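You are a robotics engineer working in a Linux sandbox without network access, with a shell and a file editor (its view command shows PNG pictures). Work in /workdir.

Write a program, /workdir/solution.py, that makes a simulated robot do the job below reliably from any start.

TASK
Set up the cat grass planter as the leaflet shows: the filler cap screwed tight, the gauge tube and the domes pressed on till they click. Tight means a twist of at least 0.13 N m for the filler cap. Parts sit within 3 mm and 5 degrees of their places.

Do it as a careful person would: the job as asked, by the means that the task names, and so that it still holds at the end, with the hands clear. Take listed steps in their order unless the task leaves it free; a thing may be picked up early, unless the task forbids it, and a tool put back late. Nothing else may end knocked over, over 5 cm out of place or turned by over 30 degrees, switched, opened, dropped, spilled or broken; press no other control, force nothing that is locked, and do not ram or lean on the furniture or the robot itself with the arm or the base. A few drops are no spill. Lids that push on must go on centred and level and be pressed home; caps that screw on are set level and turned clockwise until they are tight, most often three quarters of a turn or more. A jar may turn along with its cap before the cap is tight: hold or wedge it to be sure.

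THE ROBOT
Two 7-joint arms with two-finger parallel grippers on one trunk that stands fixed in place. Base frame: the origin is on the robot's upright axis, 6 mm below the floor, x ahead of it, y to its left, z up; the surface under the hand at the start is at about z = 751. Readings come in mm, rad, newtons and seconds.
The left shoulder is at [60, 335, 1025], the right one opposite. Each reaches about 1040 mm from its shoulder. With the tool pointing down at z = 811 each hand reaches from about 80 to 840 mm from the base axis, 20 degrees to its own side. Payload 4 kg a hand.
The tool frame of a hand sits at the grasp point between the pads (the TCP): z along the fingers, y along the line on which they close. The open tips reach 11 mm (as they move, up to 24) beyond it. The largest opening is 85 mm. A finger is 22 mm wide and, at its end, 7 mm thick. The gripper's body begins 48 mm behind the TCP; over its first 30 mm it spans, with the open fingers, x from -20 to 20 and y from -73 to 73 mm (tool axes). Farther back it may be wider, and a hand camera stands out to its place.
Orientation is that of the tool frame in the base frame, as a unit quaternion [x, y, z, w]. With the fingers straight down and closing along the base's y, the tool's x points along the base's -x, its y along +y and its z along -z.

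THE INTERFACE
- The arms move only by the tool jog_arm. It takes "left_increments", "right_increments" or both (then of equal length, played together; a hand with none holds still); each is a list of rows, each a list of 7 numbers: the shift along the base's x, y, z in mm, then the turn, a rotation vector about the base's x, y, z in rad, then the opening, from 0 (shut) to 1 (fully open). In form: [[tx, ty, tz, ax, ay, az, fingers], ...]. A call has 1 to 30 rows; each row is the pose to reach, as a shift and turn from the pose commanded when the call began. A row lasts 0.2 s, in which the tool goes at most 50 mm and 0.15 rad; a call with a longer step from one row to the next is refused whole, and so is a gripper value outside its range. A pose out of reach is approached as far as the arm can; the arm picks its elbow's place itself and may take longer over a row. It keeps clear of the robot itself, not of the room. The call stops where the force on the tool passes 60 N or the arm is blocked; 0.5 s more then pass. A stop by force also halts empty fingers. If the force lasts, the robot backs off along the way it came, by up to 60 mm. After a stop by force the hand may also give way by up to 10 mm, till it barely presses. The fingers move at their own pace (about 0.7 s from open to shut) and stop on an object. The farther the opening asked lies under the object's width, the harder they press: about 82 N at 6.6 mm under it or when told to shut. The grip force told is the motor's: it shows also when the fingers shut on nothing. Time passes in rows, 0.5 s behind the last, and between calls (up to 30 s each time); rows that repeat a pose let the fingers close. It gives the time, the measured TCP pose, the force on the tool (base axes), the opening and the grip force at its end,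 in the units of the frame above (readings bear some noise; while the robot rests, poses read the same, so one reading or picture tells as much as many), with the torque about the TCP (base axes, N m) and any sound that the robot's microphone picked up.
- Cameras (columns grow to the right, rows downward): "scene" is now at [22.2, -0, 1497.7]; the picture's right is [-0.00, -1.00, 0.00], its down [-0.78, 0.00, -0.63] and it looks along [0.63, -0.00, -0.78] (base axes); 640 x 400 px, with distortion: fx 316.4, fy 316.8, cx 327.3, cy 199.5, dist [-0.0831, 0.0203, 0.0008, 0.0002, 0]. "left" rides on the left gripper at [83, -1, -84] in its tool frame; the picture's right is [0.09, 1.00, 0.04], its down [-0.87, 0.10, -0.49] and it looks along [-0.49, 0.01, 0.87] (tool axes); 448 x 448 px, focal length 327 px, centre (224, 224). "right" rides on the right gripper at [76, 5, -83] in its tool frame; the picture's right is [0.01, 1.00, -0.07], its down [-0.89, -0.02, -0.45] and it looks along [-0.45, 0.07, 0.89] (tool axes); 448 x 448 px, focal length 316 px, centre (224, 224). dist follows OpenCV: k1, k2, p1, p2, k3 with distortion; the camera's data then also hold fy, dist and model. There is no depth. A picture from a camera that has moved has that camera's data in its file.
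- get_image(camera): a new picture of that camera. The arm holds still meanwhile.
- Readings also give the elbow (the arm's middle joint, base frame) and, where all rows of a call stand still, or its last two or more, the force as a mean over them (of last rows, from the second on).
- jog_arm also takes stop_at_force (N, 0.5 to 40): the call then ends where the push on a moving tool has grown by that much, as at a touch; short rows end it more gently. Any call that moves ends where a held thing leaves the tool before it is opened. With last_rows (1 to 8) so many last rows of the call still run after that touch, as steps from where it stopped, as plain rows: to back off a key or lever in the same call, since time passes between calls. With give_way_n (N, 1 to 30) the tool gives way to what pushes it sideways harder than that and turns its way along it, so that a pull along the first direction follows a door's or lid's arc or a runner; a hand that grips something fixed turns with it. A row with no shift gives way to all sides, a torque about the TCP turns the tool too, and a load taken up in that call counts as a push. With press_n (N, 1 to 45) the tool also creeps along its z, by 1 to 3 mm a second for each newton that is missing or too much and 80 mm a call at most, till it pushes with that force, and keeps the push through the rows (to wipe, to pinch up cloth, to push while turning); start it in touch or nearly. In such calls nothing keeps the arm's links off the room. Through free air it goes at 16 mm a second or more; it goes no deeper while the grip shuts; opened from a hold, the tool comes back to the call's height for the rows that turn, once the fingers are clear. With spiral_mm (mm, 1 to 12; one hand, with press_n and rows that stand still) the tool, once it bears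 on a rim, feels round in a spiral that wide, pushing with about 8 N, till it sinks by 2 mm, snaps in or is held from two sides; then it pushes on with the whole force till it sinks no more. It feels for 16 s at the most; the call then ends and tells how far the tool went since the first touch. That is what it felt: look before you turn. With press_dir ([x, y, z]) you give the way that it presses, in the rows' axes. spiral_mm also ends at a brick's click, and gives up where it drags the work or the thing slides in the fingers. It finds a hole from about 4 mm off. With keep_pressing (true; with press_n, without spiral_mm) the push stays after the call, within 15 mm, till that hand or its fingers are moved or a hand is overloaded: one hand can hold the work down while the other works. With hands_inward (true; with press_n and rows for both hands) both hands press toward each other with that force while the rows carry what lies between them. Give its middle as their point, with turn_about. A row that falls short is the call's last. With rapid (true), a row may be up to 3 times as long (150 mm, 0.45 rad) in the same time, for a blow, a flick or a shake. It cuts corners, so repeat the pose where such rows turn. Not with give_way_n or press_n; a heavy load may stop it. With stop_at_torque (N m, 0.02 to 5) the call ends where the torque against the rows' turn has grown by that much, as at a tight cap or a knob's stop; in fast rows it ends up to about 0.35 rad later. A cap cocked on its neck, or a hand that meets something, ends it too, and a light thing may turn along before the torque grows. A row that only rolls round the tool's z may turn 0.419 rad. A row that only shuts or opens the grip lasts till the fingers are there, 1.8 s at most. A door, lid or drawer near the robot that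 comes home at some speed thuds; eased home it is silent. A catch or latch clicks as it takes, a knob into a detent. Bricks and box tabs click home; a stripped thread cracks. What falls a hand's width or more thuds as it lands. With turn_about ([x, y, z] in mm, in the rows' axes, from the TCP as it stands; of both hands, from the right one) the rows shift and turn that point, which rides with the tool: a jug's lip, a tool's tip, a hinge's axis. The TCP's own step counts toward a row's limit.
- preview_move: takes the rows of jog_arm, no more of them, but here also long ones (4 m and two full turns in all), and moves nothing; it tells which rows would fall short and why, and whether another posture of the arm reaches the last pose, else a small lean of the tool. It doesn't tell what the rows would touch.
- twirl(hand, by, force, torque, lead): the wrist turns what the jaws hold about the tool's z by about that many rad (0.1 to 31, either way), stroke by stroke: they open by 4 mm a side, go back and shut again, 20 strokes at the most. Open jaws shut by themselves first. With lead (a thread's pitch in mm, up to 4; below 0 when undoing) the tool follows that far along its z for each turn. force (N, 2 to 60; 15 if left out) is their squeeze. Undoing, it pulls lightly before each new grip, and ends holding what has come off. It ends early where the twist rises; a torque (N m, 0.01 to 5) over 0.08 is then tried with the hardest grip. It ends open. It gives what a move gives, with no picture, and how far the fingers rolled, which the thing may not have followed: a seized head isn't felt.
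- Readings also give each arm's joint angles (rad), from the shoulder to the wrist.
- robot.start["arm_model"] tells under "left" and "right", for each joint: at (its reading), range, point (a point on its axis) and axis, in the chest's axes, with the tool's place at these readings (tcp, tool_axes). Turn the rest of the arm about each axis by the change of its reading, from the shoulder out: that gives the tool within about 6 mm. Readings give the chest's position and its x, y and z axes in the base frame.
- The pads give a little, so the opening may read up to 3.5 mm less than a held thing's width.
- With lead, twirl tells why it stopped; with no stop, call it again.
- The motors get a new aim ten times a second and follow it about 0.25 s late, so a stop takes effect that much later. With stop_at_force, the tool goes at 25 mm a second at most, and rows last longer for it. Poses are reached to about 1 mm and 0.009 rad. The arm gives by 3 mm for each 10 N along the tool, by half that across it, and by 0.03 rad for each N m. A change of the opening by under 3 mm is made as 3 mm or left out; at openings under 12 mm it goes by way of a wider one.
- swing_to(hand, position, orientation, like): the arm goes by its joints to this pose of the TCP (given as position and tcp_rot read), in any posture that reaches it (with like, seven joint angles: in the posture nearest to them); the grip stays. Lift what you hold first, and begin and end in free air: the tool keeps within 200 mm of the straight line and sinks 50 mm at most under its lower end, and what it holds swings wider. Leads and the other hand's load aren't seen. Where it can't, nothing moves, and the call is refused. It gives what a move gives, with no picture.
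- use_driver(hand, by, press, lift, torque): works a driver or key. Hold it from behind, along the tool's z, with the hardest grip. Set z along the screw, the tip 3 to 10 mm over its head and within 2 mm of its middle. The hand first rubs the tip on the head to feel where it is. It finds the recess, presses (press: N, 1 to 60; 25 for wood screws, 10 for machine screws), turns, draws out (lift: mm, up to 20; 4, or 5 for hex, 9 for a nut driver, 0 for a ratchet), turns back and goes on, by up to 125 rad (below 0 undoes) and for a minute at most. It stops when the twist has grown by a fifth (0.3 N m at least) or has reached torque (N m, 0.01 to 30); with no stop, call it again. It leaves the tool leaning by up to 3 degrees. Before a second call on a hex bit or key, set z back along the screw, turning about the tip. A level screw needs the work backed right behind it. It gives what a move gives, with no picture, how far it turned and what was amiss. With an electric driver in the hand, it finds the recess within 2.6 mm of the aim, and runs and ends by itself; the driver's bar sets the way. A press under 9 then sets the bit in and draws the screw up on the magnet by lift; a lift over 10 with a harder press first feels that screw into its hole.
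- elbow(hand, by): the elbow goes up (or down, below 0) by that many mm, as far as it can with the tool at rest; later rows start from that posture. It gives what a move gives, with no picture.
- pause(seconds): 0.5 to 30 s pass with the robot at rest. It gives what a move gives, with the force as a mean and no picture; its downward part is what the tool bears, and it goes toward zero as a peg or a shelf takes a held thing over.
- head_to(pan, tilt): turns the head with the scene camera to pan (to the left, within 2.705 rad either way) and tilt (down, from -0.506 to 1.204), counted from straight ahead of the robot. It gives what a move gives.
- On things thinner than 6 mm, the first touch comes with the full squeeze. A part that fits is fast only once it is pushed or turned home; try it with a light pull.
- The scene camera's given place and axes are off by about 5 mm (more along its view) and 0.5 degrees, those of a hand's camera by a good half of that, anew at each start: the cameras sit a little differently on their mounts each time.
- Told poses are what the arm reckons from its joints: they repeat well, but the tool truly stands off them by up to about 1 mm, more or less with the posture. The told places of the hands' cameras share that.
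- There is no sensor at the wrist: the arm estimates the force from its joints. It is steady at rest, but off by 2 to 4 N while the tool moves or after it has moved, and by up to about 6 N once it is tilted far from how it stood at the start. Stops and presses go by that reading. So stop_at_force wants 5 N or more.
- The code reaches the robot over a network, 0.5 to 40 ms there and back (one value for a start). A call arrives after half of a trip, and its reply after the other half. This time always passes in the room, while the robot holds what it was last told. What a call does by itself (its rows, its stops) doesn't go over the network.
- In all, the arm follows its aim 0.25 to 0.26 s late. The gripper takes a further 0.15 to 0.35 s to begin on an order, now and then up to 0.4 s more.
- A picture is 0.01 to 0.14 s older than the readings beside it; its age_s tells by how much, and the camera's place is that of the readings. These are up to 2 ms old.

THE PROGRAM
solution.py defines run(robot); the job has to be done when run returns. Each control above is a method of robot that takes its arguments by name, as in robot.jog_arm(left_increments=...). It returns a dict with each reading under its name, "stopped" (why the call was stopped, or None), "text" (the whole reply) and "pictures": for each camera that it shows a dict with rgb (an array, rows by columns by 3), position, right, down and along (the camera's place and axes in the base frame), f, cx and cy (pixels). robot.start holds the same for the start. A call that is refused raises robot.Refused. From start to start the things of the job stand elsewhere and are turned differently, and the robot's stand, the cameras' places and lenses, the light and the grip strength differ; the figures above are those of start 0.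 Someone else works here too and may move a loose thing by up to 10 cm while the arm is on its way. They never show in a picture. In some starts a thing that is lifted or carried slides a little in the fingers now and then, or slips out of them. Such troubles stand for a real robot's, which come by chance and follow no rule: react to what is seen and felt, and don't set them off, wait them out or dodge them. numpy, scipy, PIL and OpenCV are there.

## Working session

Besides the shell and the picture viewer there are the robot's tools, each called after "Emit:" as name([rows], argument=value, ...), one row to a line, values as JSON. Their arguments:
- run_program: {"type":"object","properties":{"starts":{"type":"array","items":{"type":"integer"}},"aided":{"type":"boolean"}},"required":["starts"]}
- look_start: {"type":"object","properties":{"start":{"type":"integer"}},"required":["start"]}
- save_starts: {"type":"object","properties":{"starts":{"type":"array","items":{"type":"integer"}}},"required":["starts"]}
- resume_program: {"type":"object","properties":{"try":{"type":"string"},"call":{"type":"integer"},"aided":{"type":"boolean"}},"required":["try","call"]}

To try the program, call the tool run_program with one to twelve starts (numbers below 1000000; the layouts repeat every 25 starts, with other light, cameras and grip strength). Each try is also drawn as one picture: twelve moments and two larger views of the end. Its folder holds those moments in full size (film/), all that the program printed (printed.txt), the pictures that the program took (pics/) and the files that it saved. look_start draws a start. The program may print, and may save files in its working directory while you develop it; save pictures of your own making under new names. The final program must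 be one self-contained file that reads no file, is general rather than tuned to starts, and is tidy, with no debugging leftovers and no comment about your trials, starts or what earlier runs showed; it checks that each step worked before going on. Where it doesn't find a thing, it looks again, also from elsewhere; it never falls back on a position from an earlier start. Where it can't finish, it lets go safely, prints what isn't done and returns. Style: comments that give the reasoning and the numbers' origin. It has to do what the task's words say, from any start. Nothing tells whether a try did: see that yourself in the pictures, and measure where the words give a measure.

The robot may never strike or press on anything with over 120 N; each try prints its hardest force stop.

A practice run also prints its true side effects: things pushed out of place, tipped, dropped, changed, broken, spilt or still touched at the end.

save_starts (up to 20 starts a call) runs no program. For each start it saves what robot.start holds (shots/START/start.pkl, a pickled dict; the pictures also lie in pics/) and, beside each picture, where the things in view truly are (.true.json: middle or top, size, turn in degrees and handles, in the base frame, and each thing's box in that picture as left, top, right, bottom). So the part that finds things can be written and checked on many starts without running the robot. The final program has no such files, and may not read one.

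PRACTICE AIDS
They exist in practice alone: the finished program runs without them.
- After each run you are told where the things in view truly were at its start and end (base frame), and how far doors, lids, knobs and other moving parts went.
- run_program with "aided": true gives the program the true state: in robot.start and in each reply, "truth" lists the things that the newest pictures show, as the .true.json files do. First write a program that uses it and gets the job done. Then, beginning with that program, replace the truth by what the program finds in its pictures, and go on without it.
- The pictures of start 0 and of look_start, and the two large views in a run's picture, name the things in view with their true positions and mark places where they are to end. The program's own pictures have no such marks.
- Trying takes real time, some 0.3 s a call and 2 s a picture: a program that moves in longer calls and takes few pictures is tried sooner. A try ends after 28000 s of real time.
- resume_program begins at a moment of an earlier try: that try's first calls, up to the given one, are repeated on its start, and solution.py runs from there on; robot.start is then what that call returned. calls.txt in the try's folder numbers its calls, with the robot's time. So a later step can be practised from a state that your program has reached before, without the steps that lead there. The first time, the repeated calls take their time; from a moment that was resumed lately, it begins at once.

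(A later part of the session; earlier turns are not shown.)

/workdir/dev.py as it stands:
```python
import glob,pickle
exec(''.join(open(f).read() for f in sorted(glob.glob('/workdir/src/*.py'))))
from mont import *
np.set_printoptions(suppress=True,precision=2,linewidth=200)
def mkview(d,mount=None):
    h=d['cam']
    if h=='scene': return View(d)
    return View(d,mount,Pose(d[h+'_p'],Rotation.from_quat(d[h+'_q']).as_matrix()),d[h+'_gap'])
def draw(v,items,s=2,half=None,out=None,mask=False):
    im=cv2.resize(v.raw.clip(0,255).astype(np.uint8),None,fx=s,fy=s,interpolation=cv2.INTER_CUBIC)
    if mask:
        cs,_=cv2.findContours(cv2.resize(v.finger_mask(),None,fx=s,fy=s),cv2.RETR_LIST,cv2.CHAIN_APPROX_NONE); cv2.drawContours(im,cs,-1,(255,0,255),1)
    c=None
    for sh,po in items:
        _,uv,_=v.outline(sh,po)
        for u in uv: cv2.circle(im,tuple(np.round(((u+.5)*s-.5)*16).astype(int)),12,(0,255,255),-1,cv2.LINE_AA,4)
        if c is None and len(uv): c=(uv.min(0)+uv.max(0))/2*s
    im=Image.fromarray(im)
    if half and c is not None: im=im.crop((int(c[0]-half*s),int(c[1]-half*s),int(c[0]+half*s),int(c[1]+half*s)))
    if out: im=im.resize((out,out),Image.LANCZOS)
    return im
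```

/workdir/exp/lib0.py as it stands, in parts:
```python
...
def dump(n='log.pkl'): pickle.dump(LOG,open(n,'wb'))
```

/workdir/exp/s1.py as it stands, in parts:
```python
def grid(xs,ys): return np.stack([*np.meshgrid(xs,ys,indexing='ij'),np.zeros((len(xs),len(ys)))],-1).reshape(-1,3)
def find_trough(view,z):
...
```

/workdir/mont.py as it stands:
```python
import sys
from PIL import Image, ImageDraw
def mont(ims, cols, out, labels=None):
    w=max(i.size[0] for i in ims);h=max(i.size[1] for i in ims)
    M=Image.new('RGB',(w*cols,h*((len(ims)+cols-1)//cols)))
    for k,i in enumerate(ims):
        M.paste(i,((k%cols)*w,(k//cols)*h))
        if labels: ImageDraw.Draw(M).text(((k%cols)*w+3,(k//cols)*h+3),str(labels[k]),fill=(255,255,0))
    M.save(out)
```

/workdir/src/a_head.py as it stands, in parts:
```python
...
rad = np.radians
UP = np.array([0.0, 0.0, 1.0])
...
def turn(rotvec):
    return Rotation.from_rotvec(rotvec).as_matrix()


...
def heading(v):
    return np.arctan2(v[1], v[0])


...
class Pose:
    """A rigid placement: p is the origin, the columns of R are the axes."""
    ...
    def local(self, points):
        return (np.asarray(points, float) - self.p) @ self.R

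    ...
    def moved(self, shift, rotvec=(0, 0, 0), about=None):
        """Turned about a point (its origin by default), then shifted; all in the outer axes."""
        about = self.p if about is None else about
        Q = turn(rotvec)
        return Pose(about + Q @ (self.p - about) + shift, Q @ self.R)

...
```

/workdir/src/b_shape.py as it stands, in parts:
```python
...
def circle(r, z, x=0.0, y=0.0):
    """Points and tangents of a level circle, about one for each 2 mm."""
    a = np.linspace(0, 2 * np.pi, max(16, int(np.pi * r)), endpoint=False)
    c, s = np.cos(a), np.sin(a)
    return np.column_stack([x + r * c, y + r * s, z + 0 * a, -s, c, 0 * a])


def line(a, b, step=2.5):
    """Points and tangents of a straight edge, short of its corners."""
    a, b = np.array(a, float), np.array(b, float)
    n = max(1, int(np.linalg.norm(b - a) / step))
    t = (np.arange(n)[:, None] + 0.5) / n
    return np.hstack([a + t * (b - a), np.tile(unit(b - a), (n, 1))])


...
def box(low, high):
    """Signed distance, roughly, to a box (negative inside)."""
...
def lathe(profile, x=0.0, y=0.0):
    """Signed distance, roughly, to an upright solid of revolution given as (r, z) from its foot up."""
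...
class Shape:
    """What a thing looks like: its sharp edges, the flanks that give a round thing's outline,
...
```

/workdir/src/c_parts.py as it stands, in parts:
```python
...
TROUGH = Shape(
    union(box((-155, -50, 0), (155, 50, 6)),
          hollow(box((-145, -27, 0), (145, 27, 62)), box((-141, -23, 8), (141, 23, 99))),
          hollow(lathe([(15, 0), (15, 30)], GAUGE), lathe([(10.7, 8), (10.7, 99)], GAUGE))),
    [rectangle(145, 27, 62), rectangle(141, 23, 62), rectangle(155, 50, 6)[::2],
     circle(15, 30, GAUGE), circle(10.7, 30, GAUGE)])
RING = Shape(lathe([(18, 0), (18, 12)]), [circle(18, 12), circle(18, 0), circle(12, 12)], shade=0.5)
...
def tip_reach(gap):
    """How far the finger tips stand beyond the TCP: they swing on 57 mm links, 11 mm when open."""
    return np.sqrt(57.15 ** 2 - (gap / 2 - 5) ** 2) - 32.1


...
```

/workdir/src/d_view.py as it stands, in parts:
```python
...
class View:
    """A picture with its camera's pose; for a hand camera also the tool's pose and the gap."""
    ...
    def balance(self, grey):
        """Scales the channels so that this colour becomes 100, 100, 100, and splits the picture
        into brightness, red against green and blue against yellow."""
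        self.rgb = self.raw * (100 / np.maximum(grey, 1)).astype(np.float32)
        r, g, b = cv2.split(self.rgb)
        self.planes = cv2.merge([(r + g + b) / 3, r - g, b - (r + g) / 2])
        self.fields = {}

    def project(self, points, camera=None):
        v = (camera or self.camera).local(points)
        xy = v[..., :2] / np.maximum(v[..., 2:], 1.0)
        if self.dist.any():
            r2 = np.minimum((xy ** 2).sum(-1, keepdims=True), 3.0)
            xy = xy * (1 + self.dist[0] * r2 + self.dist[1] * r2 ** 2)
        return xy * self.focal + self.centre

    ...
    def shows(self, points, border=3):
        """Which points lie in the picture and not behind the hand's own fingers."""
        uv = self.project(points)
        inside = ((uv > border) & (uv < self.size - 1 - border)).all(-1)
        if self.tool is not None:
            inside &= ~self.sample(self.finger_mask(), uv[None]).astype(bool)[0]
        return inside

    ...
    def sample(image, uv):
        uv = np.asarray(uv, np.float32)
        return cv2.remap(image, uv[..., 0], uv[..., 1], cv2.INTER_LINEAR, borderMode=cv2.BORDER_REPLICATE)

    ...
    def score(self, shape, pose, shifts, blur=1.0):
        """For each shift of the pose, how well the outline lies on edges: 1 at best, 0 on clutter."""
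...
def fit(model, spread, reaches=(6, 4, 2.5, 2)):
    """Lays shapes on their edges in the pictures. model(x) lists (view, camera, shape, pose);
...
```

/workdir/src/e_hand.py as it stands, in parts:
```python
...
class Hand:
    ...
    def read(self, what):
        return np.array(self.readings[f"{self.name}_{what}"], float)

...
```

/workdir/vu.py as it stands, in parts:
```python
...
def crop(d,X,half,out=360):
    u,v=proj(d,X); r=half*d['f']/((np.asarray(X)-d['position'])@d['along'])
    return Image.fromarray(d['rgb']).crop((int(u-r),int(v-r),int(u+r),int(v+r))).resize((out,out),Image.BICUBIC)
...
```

```bash
cd /workdir && cat >> dev.py <<'EOF'
def load(n):
    f=open(glob.glob(f'/workdir/runs/{int(n):03d}_*/rec.pkl')[0],'rb'); out=[]
    try:
        while 1: out.append(pickle.load(f))
    except (EOFError,pickle.UnpicklingError): return out
def views(C):
    R={};out=[]
    for i,(n,k,r) in enumerate(C):
        if isinstance(r,str): continue
        if n!='get_image': R.update(r); continue
        h=k['camera']; d=r['pictures'][h]
        v=View(d) if h=='scene' else View(d,None,Pose(R[h+'_position'],Rotation.from_quat(R[h+'_tcp_rot']).as_matrix()),R[h+'_finger_gap'])
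        v.cam,v.truth,v.call,v.orig=h,r.get('truth'),i,d['rgb']; out.append(v)
    return out
EOF
cat > t5.py <<'EOF'
from dev import *
C=load(13)
for n,k,r in C:
    if n=='preview_move': print(r)
    elif n in('jog_arm','swing_to'): h='left' if 'left_increments' in k or k.get('hand')=='left' else 'right'; print(n,h,r[h+'_position'],r[h+'_joint angles'],r[h+'_elbow'],r['clock'])
mont([Image.fromarray(v.orig) for v in views(C)[1:]],5,'pics/a.png')
Image.open('pics/a.png').resize((1680,672),Image.LANCZOS).save('pics/a.png')
EOF
python3 t5.py
```

```text
swing_to left [400.2, 430.0, 1080.3] [-0.206, -0.033, 0.136, 1.801, -0.066, 1.185, 0.365] [46.1, 333.0, 1444.9] 7.0
swing_to right [399.9, -430.1, 1079.7] [-0.681, -0.021, -0.323, 1.791, -0.08, 1.185, 0.382] [48.1, -328.0, 1444.8] 14.0
jog_arm left [641.8, 280.2, 1041.3] [0.079, 0.482, 0.002, 1.274, -0.01, 1.124, 0.014] [254.9, 320.1, 1398.1] 19.0
jog_arm left [624.5, 144.4, 1042.0] [0.272, 0.51, -0.072, 1.229, 0.04, 1.143, -0.014] [259.1, 279.9, 1391.9] 20.5
jog_arm left [610.9, -31.5, 1051.6] [0.524, 0.688, -0.129, 0.888, 0.094, 1.311, -0.044] [293.0, 200.9, 1350.2] 22.2
jog_arm left [673.6, -39.0, 932.1] [0.689, 1.061, 0.202, 0.508, 0.063, 1.47, -1.162] [346.9, 100.2, 1228.8] 24.9
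jog_arm left [716.3, 44.3, 931.5] [0.218, 1.103, -0.417, 0.468, 0.129, 1.492, 1.133] [427.0, 255.1, 1217.0] 29.2
{'stopped': None, 'text': 'left hand would fall short: row 2 (row 2: joint 4 at its end (1 is at the shoulder); short by 562.0 mm and 0.0 rad; no clear posture reaches the last pose from here)', 'left hand would fall short': 'row 2 (row 2: joint 4 at its end (1 is at the shoulder); short by 562.0 mm and 0.0 rad; no clear posture reaches the last pose from here)', 'truth': [{'name': 'level float', 'centre': [719.0, -304.0, 788.0], 'size': [20.0, 20.0, 80.0], 'yaw': -69.0, 'tilt': 0, 'foot_top_z': [748.0, 828.0]}, {'name': 'bamboo deck', 'centre': [576.0, -124.0, 763.0], 'size': [290.0, 54.0, 30.0], 'yaw': 90.0, 'tilt': 0, 'foot_top_z': [748.0, 778.0]}, {'name': 'seed pot', 'centre': [722.0, 112.0, 778.0], 'size': [44.0, 44.0, 59.0], 'yaw': -128.0, 'tilt': 0, 'foot_top_z': [748.0, 807.0]}, {'name': 'seeded peat pellet', 'centre': [717.0, -381.0, 782.0], 'size': [28.0, 28.0, 67.0], 'yaw': -162.0, 'tilt': 0, 'foot_top_z': [748.0, 815.0]}, {'name': 'seed pot', 'centre': [701.0, 269.0, 778.0], 'size': [44.0, 44.0, 59.0], 'yaw': 25.0, 'tilt': 0, 'foot_top_z': [748.0, 807.0]}, {'name': 'seeded peat pellet', 'centre': [606.0, -488.0, 782.0], 'size': [28.0, 28.0, 67.0], 'yaw': 25.0, 'tilt': 0, 'foot_top_z': [748.0, 815.0]}, {'name': 'seed pot', 'centre': [791.0, 211.0, 778.0], 'size': [44.0, 44.0, 59.0], 'yaw': 149.0, 'tilt': 0, 'foot_top_z': [748.0, 807.0]}, {'name': 'seeded peat pellet', 'centre': [533.0, -518.0, 774.0], 'size': [28.0, 28.0, 67.0], 'yaw': 60.0, 'tilt': 0, 'foot_top_z': [740.0, 807.0]}, {'name': 'filler cap', 'centre': [553.0, 101.0, 755.0], 'size': [32.0, 32.0, 18.0], 'yaw': -78.0, 'tilt': 22, 'foot_top_z': [738.0, 771.0]}, {'name': 'gauge tube', 'centre':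 [680.0, -509.0, 761.0], 'size': [26.0, 26.0, 37.0], 'yaw': 72.0, 'tilt': 90, 'foot_top_z': [748.0, 774.0]}, {'name': 'sprouting dome', 'centre': [573.0, 165.0, 766.0], 'size': [44.0, 44.0, 35.0], 'yaw': -84.0, 'tilt': 0, 'foot_top_z': [748.0, 783.0]}, {'name': 'sprouting dome', 'centre': [597.0, 312.0, 763.0], 'size': [44.0, 44.0, 35.0], 'yaw': -62.0, 'tilt': 15, 'foot_top_z': [740.0, 786.0]}, {'name': 'sprouting dome', 'centre': [526.0, -434.0, 766.0], 'size': [44.0, 44.0, 35.0], 'yaw': -78.0, 'tilt': 0, 'foot_top_z': [748.0, 783.0]}, {'name': 'grass trough', 'centre': [706.0, -114.0, 779.0], 'size': [310.0, 100.0, 62.0], 'yaw': -97.0, 'tilt': 0, 'foot_top_z': [748.0, 810.0]}, {'name': 'planter work board', 'centre': [706.0, -114.0, 750.0], 'size': [820.0, 340.0, 20.0], 'yaw': -97.0, 'tilt': 0, 'foot_top_z': [740.0, 760.0]}, {'name': 'planter leaflet', 'centre': [1001.0, -228.0, 873.0], 'size': [420.0, 193.0, 265.0], 'yaw': -99.0, 'tilt': 0, 'foot_top_z': [740.0, 1006.0]}], 'pictures': {}}
{'stopped': None, 'text': 'every row is in reach', 'every row is in reach': '', 'truth': [{'name': 'level float', 'centre': [719.0, -304.0, 788.0], 'size': [20.0, 20.0, 80.0], 'yaw': -69.0, 'tilt': 0, 'foot_top_z': [748.0, 828.0]}, {'name': 'bamboo deck', 'centre': [576.0, -124.0, 763.0], 'size': [290.0, 54.0, 30.0], 'yaw': 90.0, 'tilt': 0, 'foot_top_z': [748.0, 778.0]}, {'name': 'seed pot', 'centre': [722.0, 112.0, 778.0], 'size': [44.0, 44.0, 59.0], 'yaw': -128.0, 'tilt': 0, 'foot_top_z': [748.0, 807.0]}, {'name': 'seeded peat pellet', 'centre': [717.0, -381.0, 782.0], 'size': [28.0, 28.0, 67.0], 'yaw': -162.0, 'tilt': 0, 'foot_top_z': [748.0, 815.0]}, {'name': 'seed pot', 'centre': [701.0, 269.0, 778.0], 'size': [44.0, 44.0, 59.0], 'yaw': 25.0, 'tilt': 0, 'foot_top_z': [748.0, 807.0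]}, {'name': 'seeded peat pellet', 'centre': [606.0, -488.0, 782.0], 'size': [28.0, 28.0, 67.0], 'yaw': 25.0, 'tilt': 0, 'foot_top_z': [748.0, 815.0]}, {'name': 'seed pot', 'centre': [791.0, 211.0, 778.0], 'size': [44.0, 44.0, 59.0], 'yaw': 149.0, 'tilt': 0, 'foot_top_z': [748.0, 807.0]}, {'name': 'seeded peat pellet', 'centre': [533.0, -518.0, 774.0], 'size': [28.0, 28.0, 67.0], 'yaw': 60.0, 'tilt': 0, 'foot_top_z': [740.0, 807.0]}, {'name': 'filler cap', 'centre': [553.0, 101.0, 755.0], 'size': [32.0, 32.0, 18.0], 'yaw': -78.0, 'tilt': 22, 'foot_top_z': [738.0, 771.0]}, {'name': 'gauge tube', 'centre': [680.0, -509.0, 761.0], 'size': [26.0, 26.0, 37.0], 'yaw': 72.0, 'tilt': 90, 'foot_top_z': [748.0, 774.0]}, {'name': 'sprouting dome', 'centre': [573.0, 165.0, 766.0], 'size': [44.0, 44.0, 35.0], 'yaw': -84.0, 'tilt': 0, 'foot_top_z': [748.0, 783.0]}, {'name': 'sprouting dome', 'centre': [597.0, 312.0, 763.0], 'size': [44.0, 44.0, 35.0], 'yaw': -62.0, 'tilt': 15, 'foot_top_z': [740.0, 786.0]}, {'name': 'sprouting dome', 'centre': [526.0, -434.0, 766.0], 'size': [44.0, 44.0, 35.0], 'yaw': -78.0, 'tilt': 0, 'foot_top_z': [748.0, 783.0]}, {'name': 'grass trough', 'centre': [706.0, -114.0, 779.0], 'size': [310.0, 100.0, 62.0], 'yaw': -97.0, 'tilt': 0, 'foot_top_z': [748.0, 810.0]}, {'name': 'planter work board', 'centre': [706.0, -114.0, 750.0], 'size': [820.0, 340.0, 20.0], 'yaw': -97.0, 'tilt': 0, 'foot_top_z': [740.0, 760.0]}, {'name': 'planter leaflet', 'centre': [1001.0, -228.0, 873.0], 'size': [420.0, 193.0, 265.0], 'yaw': -99.0, 'tilt': 0, 'foot_top_z': [740.0, 1006.0]}], 'pictures': {}}
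swing_to left [399.5, 430.7, 1079.9] [-0.386, -0.028, -0.031, 1.798, -0.077, 1.185, 0.375] [46.9, 330.1, 1445.1] 33.3
jog_arm right [545.0, -463.5, 1041.4] [-0.499, 0.311, -0.302, 1.552, 0.11, 1.031, -0.084] [169.0, -396.0, 1426.0] 34.8
jog_arm right [561.9, -330.3, 1042.0] [-0.291, 0.316, -0.391, 1.555, 0.155, 1.033, -0.117] [181.0, -373.1, 1424.9] 36.1
jog_arm right [593.7, -158.4, 1052.0] [0.009, 0.469, -0.494, 1.321, 0.274, 1.15, -0.194] [247.0, -335.0, 1402.0] 37.8
jog_arm right [676.0, -259.3, 932.1] [-0.328, 0.876, -0.73, 1.101, 0.328, 1.194, 0.984] [361.2, -440.1, 1296.9] 40.9
jog_arm right [656.9, -168.9, 931.8] [0.405, 0.75, 0.045, 1.148, 0.23, 1.155, -1.299] [326.0, -222.0, 1332.1] 46.0
swing_to right [399.9, -430.6, 1080.2] [-0.356, -0.028, -0.003, 1.798, -0.075, 1.187, 0.372] [47.1, -330.9, 1445.1] 51.5
```

View /workdir/pics/a.png

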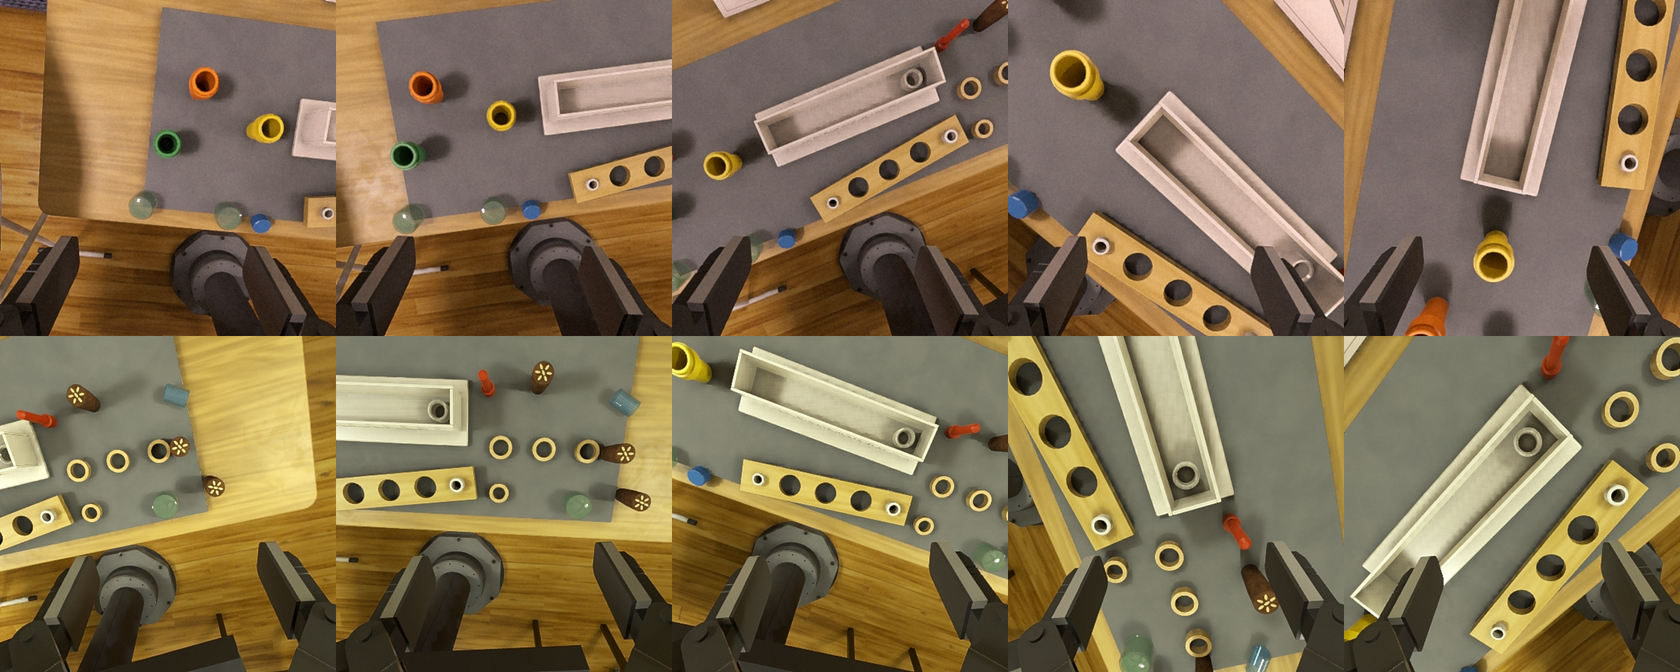

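Emit:
run_program(starts=[100,103,106,109,112,114,117,123], aided=true)

```text
start 100: the program ran to its end; ended at 50 s after 27 calls; force stops 0; side effects: none; picture: runs/014_start100/film.png
truly, at the start (base frame, mm): level float middle [497.0, 163.0, 799.0], turned 62.0 degrees; bamboo deck middle [534.0, 10.0, 774.0], turned -88.0 degrees; seed pot middle [521.0, 217.0, 789.0], turned 97.0 degrees; seeded peat pellet middle [677.0, -172.0, 793.0], turned -107.0 degrees; seed pot middle [678.0, 333.0, 789.0], turned -117.0 degrees; seeded peat pellet middle [658.0, -295.0, 793.0], turned -20.0 degrees; seed pot middle [533.0, 302.0, 789.0], turned -82.0 degrees; seeded peat pellet middle [539.0, -324.0, 793.0], turned -22.0 degrees; filler cap middle [575.0, 328.0, 768.0], turned -110.0 degrees; gauge tube middle [662.0, -227.0, 772.0], turned 173.0 degrees; sprouting dome middle [711.0, 409.0, 777.0], turned 106.0 degrees; sprouting dome middle [529.0, 426.0, 777.0], turned -38.0 degrees; sprouting dome middle [646.0, -362.0, 777.0], turned 150.0 degrees; grass trough middle [660.0, 32.0, 790.0], turned -92.0 degrees; planter work board middle [660.0, 32.0, 761.0], turned -92.0 degrees
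truly, at the end (base frame, mm): level float middle [497.0, 163.0, 799.0], turned 62.0 degrees; bamboo deck middle [534.0, 10.0, 774.0], turned -88.0 degrees; seed pot middle [521.0, 217.0, 789.0], turned 97.0 degrees; seeded peat pellet middle [677.0, -172.0, 793.0], turned -107.0 degrees; seed pot middle [678.0, 333.0, 789.0], turned -117.0 degrees; seeded peat pellet middle [658.0, -295.0, 793.0], turned -20.0 degrees; seed pot middle [533.0, 302.0, 789.0], turned -82.0 degrees; seeded peat pellet middle [539.0, -324.0, 793.0], turned -22.0 degrees; filler cap middle [575.0, 328.0, 768.0], turned -110.0 degrees; gauge tube middle [662.0, -227.0, 772.0], turned 173.0 degrees; sprouting dome middle [711.0, 409.0, 777.0], turned 106.0 degrees; sprouting dome middle [529.0, 426.0, 777.0], turned -38.0 degrees; sprouting dome middle [646.0, -362.0, 777.0], turned 150.0 degrees; tea towel middle [431.0, 818.0, 889.0], its own corners [[269.0, 937.0, 887.0], [270.0, 933.0, 888.0], [277.0, 934.0, 890.0], [282.0, 934.0, 892.0]], 27% lying open
trough [661.66  31.27 759.79] [0.74 0.73] 0

start 103: the program ran to its end; ended at 50 s after 27 calls; force stops 0; side effects: none; picture: runs/014_start103/film.png
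truly, at the start (base frame, mm): level float middle [596.0, -46.0, 800.0], turned -9.0 degrees; bamboo deck middle [611.0, 158.0, 775.0], turned 93.0 degrees; seed pot middle [772.0, 391.0, 789.0], turned 13.0 degrees; seeded peat pellet middle [563.0, 502.0, 793.0], turned 145.0 degrees; seed pot middle [609.0, -285.0, 789.0], turned -91.0 degrees; seeded peat pellet middle [730.0, -258.0, 793.0], turned -68.0 degrees; seed pot middle [635.0, 406.0, 789.0], turned -107.0 degrees; seeded peat pellet middle [659.0, -269.0, 793.0], turned -17.0 degrees; filler cap middle [678.0, 470.0, 769.0], turned -178.0 degrees; gauge tube middle [654.0, -204.0, 773.0], turned 22.0 degrees; sprouting dome middle [685.0, 520.0, 777.0], turned -111.0 degrees; sprouting dome middle [745.0, 470.0, 777.0], turned 153.0 degrees; sprouting dome middle [819.0, -152.0, 777.0], turned 51.0 degrees
truly, at the end (base frame, mm): level float middle [596.0, -46.0, 800.0], turned -9.0 degrees; bamboo deck middle [611.0, 158.0, 775.0], turned 93.0 degrees; seed pot middle [772.0, 391.0, 789.0], turned 13.0 degrees; seeded peat pellet middle [563.0, 502.0, 793.0], turned 145.0 degrees; seed pot middle [609.0, -285.0, 789.0], turned -91.0 degrees; seeded peat pellet middle [730.0, -258.0, 793.0], turned -68.0 degrees; seed pot middle [635.0, 406.0, 789.0], turned -107.0 degrees; seeded peat pellet middle [659.0, -269.0, 793.0], turned -17.0 degrees; filler cap middle [678.0, 470.0, 769.0], turned -178.0 degrees; gauge tube middle [654.0, -204.0, 773.0], turned 22.0 degrees; sprouting dome middle [685.0, 520.0, 777.0], turned -111.0 degrees; sprouting dome middle [745.0, 470.0, 777.0], turned 153.0 degrees; sprouting dome middle [819.0, -152.0, 777.0], turned 51.0 degrees
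trough [743.52 122.85 750.11] [0.68 0.81] 2

start 106: the program ran to its end; ended at 54 s after 27 calls; force stops 0; side effects: none; picture: runs/014_start106/film.png
truly, at the start (base frame, mm): level float middle [670.0, -379.0, 801.0], turned 36.0 degrees; bamboo deck middle [586.0, -132.0, 776.0], turned 93.0 degrees; seed pot middle [593.0, 132.0, 790.0], turned -25.0 degrees; seeded peat pellet middle [519.0, -329.0, 794.0], turned 67.0 degrees; seed pot middle [740.0, 170.0, 790.0], turned -169.0 degrees; seeded peat pellet middle [510.0, -496.0, 794.0], turned -93.0 degrees; seed pot middle [795.0, 236.0, 790.0], turned -138.0 degrees; seeded peat pellet middle [560.0, -397.0, 794.0], turned 122.0 degrees; filler cap middle [623.0, 261.0, 770.0], turned -52.0 degrees; gauge tube middle [503.0, -548.0, 766.0], turned -128.0 degrees; sprouting dome middle [612.0, 187.0, 778.0], turned -92.0 degrees; sprouting dome middle [757.0, 59.0, 778.0], turned 125.0 degrees; sprouting dome middle [689.0, -454.0, 778.0], turned 160.0 degrees; grass trough middle [710.0, -134.0, 792.0], turned -99.0 degrees; planter work board middle [710.0, -134.0, 763.0], turned -99.0 degrees
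truly, at the end (base frame, mm): level float middle [670.0, -379.0, 801.0], turned 36.0 degrees; bamboo deck middle [586.0, -132.0, 776.0], turned 93.0 degrees; seed pot middle [593.0, 132.0, 790.0], turned -25.0 degrees; seeded peat pellet middle [519.0, -329.0, 794.0], turned 67.0 degrees; seed pot middle [740.0, 170.0, 790.0], turned -169.0 degrees; seeded peat pellet middle [510.0, -496.0, 794.0], turned -93.0 degrees; seed pot middle [795.0, 236.0, 790.0], turned -138.0 degrees; seeded peat pellet middle [560.0, -397.0, 794.0], turned 122.0 degrees; filler cap middle [623.0, 261.0, 770.0], turned -52.0 degrees; gauge tube middle [503.0, -548.0, 766.0], turned -128.0 degrees; sprouting dome middle [612.0, 187.0, 778.0], turned -92.0 degrees; sprouting dome middle [757.0, 59.0, 778.0], turned 125.0 degrees; sprouting dome middle [689.0, -454.0, 778.0], turned 160.0 degrees; tea towel middle [576.0, 673.0, 890.0], its own corners [[428.0, 811.0, 888.0], [429.0, 806.0, 890.0], [436.0, 806.0, 891.0], [441.0, 805.0, 893.0]], 27% lying open; ironing board middle [477.0, 686.0, 446.0], turned -9.0 degrees
trough [ 704.12 -131.97  756.82] [0.75 0.62] 0

start 109: the program ran to its end; ended at 49 s after 27 calls; force stops 0; side effects: none; picture: runs/014_start109/film.png
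truly, at the start (base frame, mm): level float middle [763.0, -117.0, 791.0], turned -128.0 degrees; bamboo deck middle [587.0, 99.0, 766.0], turned 101.0 degrees; seed pot middle [686.0, 399.0, 781.0], turned 142.0 degrees; seeded peat pellet middle [635.0, -69.0, 785.0], turned -42.0 degrees; seed pot middle [608.0, 529.0, 781.0], turned 158.0 degrees; seeded peat pellet middle [647.0, -233.0, 785.0], turned -53.0 degrees; seed pot middle [671.0, 343.0, 781.0], turned -103.0 degrees; seeded peat pellet middle [742.0, -219.0, 785.0], turned -77.0 degrees; filler cap middle [517.0, 492.0, 760.0], turned -31.0 degrees; gauge tube middle [574.0, -185.0, 764.0], turned -78.0 degrees; sprouting dome middle [604.0, 368.0, 769.0], turned -114.0 degrees; sprouting dome middle [689.0, 485.0, 769.0], turned 126.0 degrees; sprouting dome middle [570.0, -270.0, 769.0], turned 139.0 degrees; grass trough middle [697.0, 127.0, 782.0], turned -85.0 degrees; planter work board middle [697.0, 127.0, 753.0], turned -85.0 degrees
truly, at the end (base frame, mm): level float middle [763.0, -117.0, 791.0], turned -128.0 degrees; bamboo deck middle [587.0, 99.0, 766.0], turned 101.0 degrees; seed pot middle [686.0, 399.0, 781.0], turned 142.0 degrees; seeded peat pellet middle [635.0, -69.0, 785.0], turned -42.0 degrees; seed pot middle [608.0, 529.0, 781.0], turned 158.0 degrees; seeded peat pellet middle [647.0, -233.0, 785.0], turned -53.0 degrees; seed pot middle [671.0, 343.0, 781.0], turned -103.0 degrees; seeded peat pellet middle [742.0, -219.0, 785.0], turned -77.0 degrees; filler cap middle [517.0, 492.0, 760.0], turned -31.0 degrees; gauge tube middle [574.0, -185.0, 764.0], turned -78.0 degrees; sprouting dome middle [604.0, 368.0, 769.0], turned -114.0 degrees; sprouting dome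 middle [689.0, 485.0, 769.0], turned 126.0 degrees; sprouting dome middle [570.0, -270.0, 769.0], turned 139.0 degrees
trough [699.71 131.51 748.99] [0.81 0.62] 0

start 112: the program ran to its end; ended at 48 s after 28 calls; force stops 0; side effects: none; picture: runs/014_start112/film.png
truly, at the start (base frame, mm): level float middle [587.0, -55.0, 791.0], turned -144.0 degrees; bamboo deck middle [559.0, 234.0, 766.0], turned -67.0 degrees; seed pot middle [514.0, 599.0, 780.0], turned -122.0 degrees; seeded peat pellet middle [708.0, 66.0, 784.0], turned 31.0 degrees; seed pot middle [627.0, 673.0, 780.0], turned -44.0 degrees; seeded peat pellet middle [767.0, -60.0, 784.0], turned 103.0 degrees; seed pot middle [545.0, 478.0, 780.0], turned -67.0 degrees; seeded peat pellet middle [739.0, -90.0, 784.0], turned 132.0 degrees; filler cap middle [563.0, 576.0, 760.0], turned 25.0 degrees; gauge tube middle [618.0, -31.0, 769.0], turned -42.0 degrees; sprouting dome middle [657.0, 550.0, 768.0], turned -143.0 degrees; sprouting dome middle [433.0, 649.0, 768.0], turned 147.0 degrees; sprouting dome middle [625.0, -90.0, 768.0], turned -124.0 degrees; grass trough middle [672.0, 290.0, 782.0], turned -76.0 degrees; planter work board middle [672.0, 290.0, 753.0], turned -76.0 degrees
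truly, at the end (base frame, mm): level float middle [587.0, -55.0, 791.0], turned -144.0 degrees; bamboo deck middle [559.0, 234.0, 766.0], turned -67.0 degrees; seed pot middle [514.0, 599.0, 780.0], turned -122.0 degrees; seeded peat pellet middle [708.0, 66.0, 784.0], turned 31.0 degrees; seed pot middle [627.0, 673.0, 780.0], turned -44.0 degrees; seeded peat pellet middle [767.0, -60.0, 784.0], turned 103.0 degrees; seed pot middle [545.0, 478.0, 780.0], turned -67.0 degrees; seeded peat pellet middle [739.0, -90.0, 784.0], turned 132.0 degrees; filler cap middle [563.0, 576.0, 760.0], turned 25.0 degrees; gauge tube middle [618.0, -31.0, 769.0], turned -42.0 degrees; sprouting dome middle [657.0, 550.0, 768.0], turned -143.0 degrees; sprouting dome middle [433.0, 649.0, 768.0], turned 147.0 degrees; sprouting dome middle [625.0, -90.0, 768.0], turned -124.0 degrees; grass trough middle [672.0, 290.0, 782.0], turned -76.0 degrees
trough [672.72 287.79 754.52] [0.84 0.78] 0

start 114: the program ran to its end; ended at 49 s after 27 calls; force stops 0; side effects: none; picture: runs/014_start114/film.png
truly, at the start (base frame, mm): level float middle [700.0, -147.0, 786.0], turned 50.0 degrees; bamboo deck middle [577.0, 140.0, 761.0], turned -99.0 degrees; seed pot middle [742.0, 455.0, 775.0], turned -119.0 degrees; seeded peat pellet middle [725.0, -81.0, 779.0], turned -2.0 degrees; seed pot middle [790.0, 366.0, 775.0], turned -155.0 degrees; seeded peat pellet middle [626.0, -156.0, 779.0], turned -3.0 degrees; seed pot middle [712.0, 342.0, 775.0], turned 150.0 degrees; seeded peat pellet middle [737.0, -286.0, 779.0], turned -48.0 degrees; filler cap middle [605.0, 476.0, 755.0], turned 86.0 degrees; gauge tube middle [574.0, -152.0, 759.0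], turned -71.0 degrees; sprouting dome middle [556.0, 390.0, 760.0], turned -111.0 degrees; sprouting dome middle [756.0, 519.0, 763.0], turned -74.0 degrees; sprouting dome middle [584.0, -231.0, 763.0], turned -85.0 degrees; grass trough middle [735.0, 111.0, 777.0], turned -91.0 degrees
truly, at the end (base frame, mm): level float middle [700.0, -147.0, 786.0], turned 50.0 degrees; bamboo deck middle [577.0, 140.0, 761.0], turned -99.0 degrees; seed pot middle [742.0, 455.0, 775.0], turned -119.0 degrees; seeded peat pellet middle [725.0, -81.0, 779.0], turned -2.0 degrees; seed pot middle [790.0, 366.0, 775.0], turned -155.0 degrees; seeded peat pellet middle [626.0, -156.0, 779.0], turned -3.0 degrees; seed pot middle [712.0, 342.0, 775.0], turned 150.0 degrees; seeded peat pellet middle [737.0, -286.0, 779.0], turned -48.0 degrees; filler cap middle [605.0, 476.0, 755.0], turned 86.0 degrees; gauge tube middle [574.0, -152.0, 759.0], turned -71.0 degrees; sprouting dome middle [556.0, 390.0, 760.0], turned -111.0 degrees; sprouting dome middle [756.0, 519.0, 763.0], turned -74.0 degrees; sprouting dome middle [584.0, -231.0, 763.0], turned -85.0 degrees
trough [727.43 106.39 738.61] [0.78 0.38] 0

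start 117: the program ran to its end; ended at 50 s after 27 calls; force stops 0; side effects: none; picture: runs/014_start117/film.png
truly, at the start (base frame, mm): level float middle [582.0, -74.0, 790.0], turned -47.0 degrees; bamboo deck middle [617.0, 100.0, 765.0], turned 99.0 degrees; seed pot middle [722.0, 503.0, 780.0], turned 160.0 degrees; seeded peat pellet middle [580.0, -115.0, 784.0], turned 50.0 degrees; seed pot middle [685.0, 315.0, 780.0], turned 178.0 degrees; seeded peat pellet middle [711.0, -200.0, 784.0], turned 74.0 degrees; seed pot middle [736.0, 442.0, 780.0], turned 105.0 degrees; seeded peat pellet middle [673.0, -264.0, 784.0], turned -112.0 degrees; gauge tube middle [768.0, -221.0, 763.0], turned -55.0 degrees; sprouting dome middle [612.0, 411.0, 768.0], turned 115.0 degrees; sprouting dome middle [604.0, 329.0, 768.0], turned 135.0 degrees; sprouting dome middle [613.0, -316.0, 764.0], turned 139.0 degrees; grass trough middle [745.0, 113.0, 781.0], turned -91.0 degrees
truly, at the end (base frame, mm): level float middle [582.0, -74.0, 790.0], turned -47.0 degrees; bamboo deck middle [617.0, 100.0, 765.0], turned 99.0 degrees; seed pot middle [722.0, 503.0, 780.0], turned 160.0 degrees; seeded peat pellet middle [580.0, -115.0, 784.0], turned 50.0 degrees; seed pot middle [685.0, 315.0, 780.0], turned 178.0 degrees; seeded peat pellet middle [711.0, -200.0, 784.0], turned 74.0 degrees; seed pot middle [736.0, 442.0, 780.0], turned 105.0 degrees; seeded peat pellet middle [673.0, -264.0, 784.0], turned -112.0 degrees; filler cap middle [741.0, 348.0, 759.0], turned 4.0 degrees; sprouting dome middle [612.0, 411.0, 768.0], turned 115.0 degrees; sprouting dome middle [604.0, 329.0, 768.0], turned 135.0 degrees; sprouting dome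 middle [613.0, -316.0, 764.0], turned 139.0 degrees
trough [742.13 113.96 756.88] [0.88 0.72] 0

start 123: the program ran to its end; ended at 49 s after 27 calls; force stops 0; side effects: none; picture: runs/014_start123/film.png
truly, at the start (base frame, mm): level float middle [506.0, -102.0, 790.0], turned -38.0 degrees; bamboo deck middle [540.0, 66.0, 765.0], turned 93.0 degrees; seed pot middle [597.0, 315.0, 779.0], turned -123.0 degrees; seeded peat pellet middle [664.0, -182.0, 783.0], turned -98.0 degrees; seed pot middle [694.0, 425.0, 779.0], turned 68.0 degrees; seeded peat pellet middle [660.0, -255.0, 783.0], turned 170.0 degrees; seed pot middle [704.0, 329.0, 779.0], turned -87.0 degrees; seeded peat pellet middle [549.0, -208.0, 783.0], turned -115.0 degrees; filler cap middle [530.0, 431.0, 759.0], turned 98.0 degrees; gauge tube middle [660.0, -304.0, 763.0], turned -52.0 degrees; sprouting dome middle [521.0, 323.0, 767.0], turned -90.0 degrees; sprouting dome middle [657.0, 504.0, 764.0], turned 3.0 degrees; sprouting dome middle [584.0, -310.0, 767.0], turned -58.0 degrees; grass trough middle [661.0, 75.0, 781.0], turned -92.0 degrees; planter work board middle [661.0, 75.0, 752.0], turned -92.0 degrees
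truly, at the end (base frame, mm): level float middle [506.0, -102.0, 790.0], turned -38.0 degrees; bamboo deck middle [540.0, 66.0, 765.0], turned 93.0 degrees; seed pot middle [597.0, 315.0, 779.0], turned -123.0 degrees; seeded peat pellet middle [664.0, -182.0, 783.0], turned -98.0 degrees; seed pot middle [694.0, 425.0, 779.0], turned 68.0 degrees; seeded peat pellet middle [660.0, -255.0, 783.0], turned 170.0 degrees; seed pot middle [704.0, 329.0, 779.0], turned -87.0 degrees; seeded peat pellet middle [549.0, -208.0, 783.0], turned -115.0 degrees; filler cap middle [530.0, 431.0, 759.0], turned 98.0 degrees; gauge tube middle [660.0, -304.0, 763.0], turned -52.0 degrees; sprouting dome middle [521.0, 323.0, 767.0], turned -90.0 degrees; sprouting dome middle [657.0, 504.0, 764.0], turned 3.0 degrees; sprouting dome middle [584.0, -310.0, 767.0], turned -58.0 degrees
trough [660.33  73.53 744.43] [0.75 0.72] 0
```

```bash
cd /workdir && python3 - <<'EOF'
s=open('dev.py').read()
s=s.replace('''def load(n):
    f=open(glob.glob(f'/workdir/runs/{int(n):03d}_*/rec.pkl')[0],'rb'); out=[]''','''def load(n,s='*'):
    f=open(glob.glob(f'/workdir/runs/{int(n):03d}_start{s}/rec.pkl')[0],'rb'); out=[]''')
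s+='''
SURV=[(13,20)]+[(14,s) for s in (100,103,106,109,112,114,117,123)]
KN={'level float':'float','bamboo deck':'deck','seed pot':'pot','seeded peat pellet':'pellet','filler cap':'cap','gauge tube':'tube','sprouting dome':'dome','grass trough':'trough'}
def alltruth(V):
    out=[]
    for v in V:
        for t in v.truth or []:
            if t['name'] in KN and not any(o['name']==t['name'] and np.linalg.norm(np.subtract(o['centre'],t['centre']))<10 for o in out): out.append(dict(t,kind=KN[t['name']]))
    return out
'''
open('dev.py','w').write(s)
EOF
cat > t5.py <<'EOF'
from dev import *
exec(open('exp/s1.py').read())
import time
OUT={}
for n,s in SURV:
    V=views(load(n,s)); T0=find_trough(V[0],754)[2]; tt=[t for t in alltruth(V) if t['kind']=='trough'][0]
    for h in('left','right'):
        t0=time.time()
        W=[v for v in V if v.cam==h]; T=T0
        for v in W:
            P=T(grid(np.arange(-390,391,20.),np.arange(-150,151,20.))); P=P[v.shows(P)]
            c=v.sample(v.raw,v.project(P)[None])[0]
            g=np.median(c,0); g=np.median(c[np.abs(c/g-1).max(1)<.25],0); v.balance(g)
        sh=grid(np.arange(-24,25,2.),np.arange(-24,25,2.))
        c=[(W[2].score(TROUGH,T.moved(0,UP*a),sh),a) for a in rad([-2,-1,0,1,2])]
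        sc,a=max(c,key=lambda c:c[0].max()); T=T.moved(sh[sc.argmax()],UP*a)
        def model(x):
            m=Pose(x[:3],turn(x[3:6])); Q=T.moved(x[6:9],UP*x[9])
            return [(v,v.told*m,TROUGH,Q) for v in W[1:]]
        x,q=fit(model,[3]*3+[.006]*3+[4,4,8,.02],(10,6,4,2.5,2))
        T=model(x)[0][3]; m=Pose(x[:3],turn(x[3:6]))
        for v in W: v.camera=v.told*m
        rs=[]
        if h=='right':
            for X in [(202,-50),(262,-50),(322,-50),(202,-115)]:
                sh=grid(np.arange(-14,15,1.),np.arange(-14,15,1.)); P=T*Pose([*X,0])
                best=max([(W[1].score(Shape(RING.bulk,[circle(r,12),circle(r-4.5,12)]) if 0 else Shape(lathe([(1,0),(1,1)]),[circle(r,12),circle(r-4.5,12)]),P,sh),r) for r in np.arange(13,20,.5)],key=lambda b:b[0].max())
                rs.append(np.r_[T.local(P.p+sh[best[0].argmax()])[:2],best[1]].round(1).tolist())
        print(s,h,round(sc.max(),2),x[:3],np.degrees(x[3:6]),np.round(q,2),T.p+[0,0,31.3]-tt['centre'],round(np.degrees(heading(T.R[:,0]))-tt['yaw'],1),rs,round(time.time()-t0,1))
        OUT[s,h]=(T.p,T.R,m.p,m.R)
pickle.dump(OUT,open('cal.pkl','wb'))
EOF
python3 t5.py
```

```text
20 left 0.94 [-0.89  2.41  0.92] [0.47 0.39 0.1 ] [0.95 0.82 0.89 0.81] [-1.56 -1.07  2.84] -0.3 [] 0.2
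20 right 0.94 [ 1.11 -1.18  0.57] [-0.01 -0.07  0.06] [0.96 0.93 0.91 0.91] [ 0.59 -2.08  1.29] -0.5 [[210.1, -50.0, 18.0], [276.1, -50.2, 18.0], [336.1, -50.2, 19.5], [210.4, -125.0, 16.0]] 0.4
100 left 0.96 [-2.1   0.37 -0.73] [-0.14 -0.38 -0.15] [0.93 0.92 0.89 0.91] [-0.8  -0.51 -2.97] -0.1 [] 0.3
100 right 0.94 [2.01 0.33 0.04] [ 0.06 -0.01 -0.08] [0.91 0.87 0.89 0.88] [-0.51  0.35  0.45] 0.1 [[210.0, -49.7, 18.0], [276.0, -49.5, 18.0], [336.0, -49.5, 19.5], [210.3, -124.7, 16.0]] 0.4
103 left 0.86 [-1.77 -0.34  0.48] [-0.07  0.08 -0.09] [0.88 0.89 0.91 0.85] [ 0.2   0.39 -5.34] 0.2 [] 0.2
103 right 0.89 [ 2.74 -1.42 -0.36] [ 0.08  0.14 -0.14] [0.87 0.9  0.56 0.67] [2.99 1.46 1.57] 0.4 [[211.0, -50.5, 18.0], [276.0, -49.8, 19.5], [336.1, -48.8, 19.5], [211.4, -124.6, 16.5]] 0.4
106 left 0.93 [-1.2   3.35 -2.06] [0.04 0.03 0.37] [0.92 0.9  0.94 0.65] [-0.79 -1.47  4.14] -0.1 [] 0.3
106 right 0.95 [-1.98 -2.08  0.15] [0.24 0.2  0.04] [0.95 0.93 0.9  0.92] [-0.66  1.12  0.48] 0.4 [[210.1, -49.8, 18.0], [276.3, -50.9, 18.5], [336.3, -50.9, 19.5], [209.6, -125.0, 16.0]] 0.5
109 left 0.95 [-2.77  0.54  0.49] [0.   0.25 0.14] [0.97 0.92 0.7  0.91] [-0.23 -1.02  3.17] -0.4 [] 0.2
109 right 0.93 [-1.1   1.36 -4.35] [ 0.16  0.27 -0.27] [0.95 0.94 0.89 0.92] [ 0.03 -0.09 -4.14] -0.3 [[210.1, -49.7, 18.0], [276.0, -50.2, 18.5], [336.2, -48.2, 19.0], [210.2, -124.7, 15.5]] 0.5
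112 left 0.95 [-0.49  2.97  0.6 ] [ 0.26  0.37 -0.19] [0.75 0.92 0.57 0.88] [2.03 1.86 1.21] 0.1 [] 0.3
112 right 0.92 [0.48 1.79 0.11] [ 0.04  0.06 -0.03] [0.93 0.9  0.88 0.91] [-0.3  -0.17 -0.88] -0.1 [[210.2, -50.0, 18.0], [276.6, -49.5, 18.5], [336.8, -48.5, 19.0], [209.8, -125.2, 16.0]] 0.5
114 left 0.93 [1.   1.88 0.85] [ 0.42 -0.25  0.03] [0.92 0.9  0.92 0.73] [ 1.59 -0.82 -5.41] -0.1 [] 0.3
114 right 0.92 [-0.58 -0.28  2.42] [-0.23 -0.02 -0.46] [0.94 0.91 0.85 0.69] [-0.32  0.8   0.89] 0.0 [[210.0, -49.9, 18.0], [276.0, -50.8, 17.0], [336.0, -50.8, 19.5], [210.2, -124.9, 15.5]] 0.5
117 left 0.94 [-0.49 -0.76 -1.1 ] [-0.09  0.09  0.09] [0.95 0.95 0.96 0.94] [-0.4  -0.62  0.73] 0.4 [] 0.3
117 right 0.95 [ 2.3  -0.84 -1.46] [0.06 0.01 0.03] [0.95 0.95 0.9  0.9 ] [ 0.35 -0.35  0.71] 0.5 [[210.0, -49.9, 18.0], [276.0, -49.9, 18.0], [320.9, -36.0, 13.0], [210.1, -124.9, 16.5]] 0.5
123 left 0.9 [-1.71 -0.14  0.53] [0.16 0.26 0.04] [0.83 0.85 0.83 0.63] [ 1.96 -2.45 -0.49] 0.1 [] 0.3
123 right 0.88 [-0.11  0.67  1.09] [0.22 0.3  0.02] [0.95 0.93 0.94 0.92] [-0.52 -0.23  2.13] 0.3 [[210.0, -49.8, 18.0], [276.0, -50.6, 18.0], [336.0, -50.6, 19.5], [210.3, -124.8, 16.5]] 0.4
```

```bash
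cd /workdir && cat > t6.py <<'EOF'
from dev import *
L=pickle.load(open('runs/006_start0/log.pkl','rb'))
def pad(s):
    b=box((-11,min(0,7.5*s),-38),(11,max(0,7.5*s),0))
    return Shape(b,[line((-11,0,0),(11,0,0),1.5),line((-11,0,0),(-11,0,-36)),line((11,0,0),(11,0,-36)),line((11,0,0),(11,7.5*s,0),1.5)])
PADS={s:pad(s) for s in(-1,1)}
ims=[]
for hand in ['left','right']:
    V=[mkview(d) for d in L if d['cam']==hand and d['tag'][:2]=='tr']
    T=Pose([660,32,759],turn(UP*rad(-92)))
    def model(x):
        m=Pose(x[:3],turn(x[3:6])); Q=T.moved(x[6:9],UP*x[9])
        return [(v,v.told*m,TROUGH,Q) for v in V]
    x,q=fit(model,[4]*3+[.006]*3+[4,4,8,.02],(10,6,4,2.5,2,2)); print(hand,x[:3],np.degrees(x[3:6]),x[6:],np.mean(q))
    m=Pose(x[:3],turn(x[3:6]))
    V=[mkview(d,m) for d in L if d['cam']==hand][::3]
    def model(x):
        return [(v,v.camera,PADS[s],v.tool*Pose([x[0],s*(v.gap/2+x[3])+x[1],tip_reach(v.gap)+x[2]])) for v in V for s in(-1,1)]
    x,q=fit(model,[2]*4,(8,6,4,2.5,2)); print(x,np.round(q,2),V[0].gap)
    ims.append(draw(V[1],[(sh,po) for v,c,sh,po in model(x) if v is V[1]],s=3).crop((0,800,1344,1344)))
mont(ims,1,'pics/a.png')
EOF
python3 t6.py
```

```text
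left [-0.84 -0.88  2.71] [-0.29  0.4  -0.1 ] [-0.34 -0.42  0.3  -0.  ] 0.8851939837020917
[0. 0. 0. 0.] [0. 0. 0. 0. 0. 0. 0. 0. 0. 0. 0. 0. 0. 0. 0. 0. 0. 0. 0. 0. 0. 0. 0. 0. 0. 0.] 85.2
right [-1.89  2.38  4.83] [-0.16  0.1   0.07] [-0.17  0.47 -0.8   0.  ] 0.8554485028864371
[0. 0. 0. 0.] [0. 0. 0. 0. 0. 0. 0. 0. 0. 0. 0. 0. 0. 0. 0. 0.] 85.2
```

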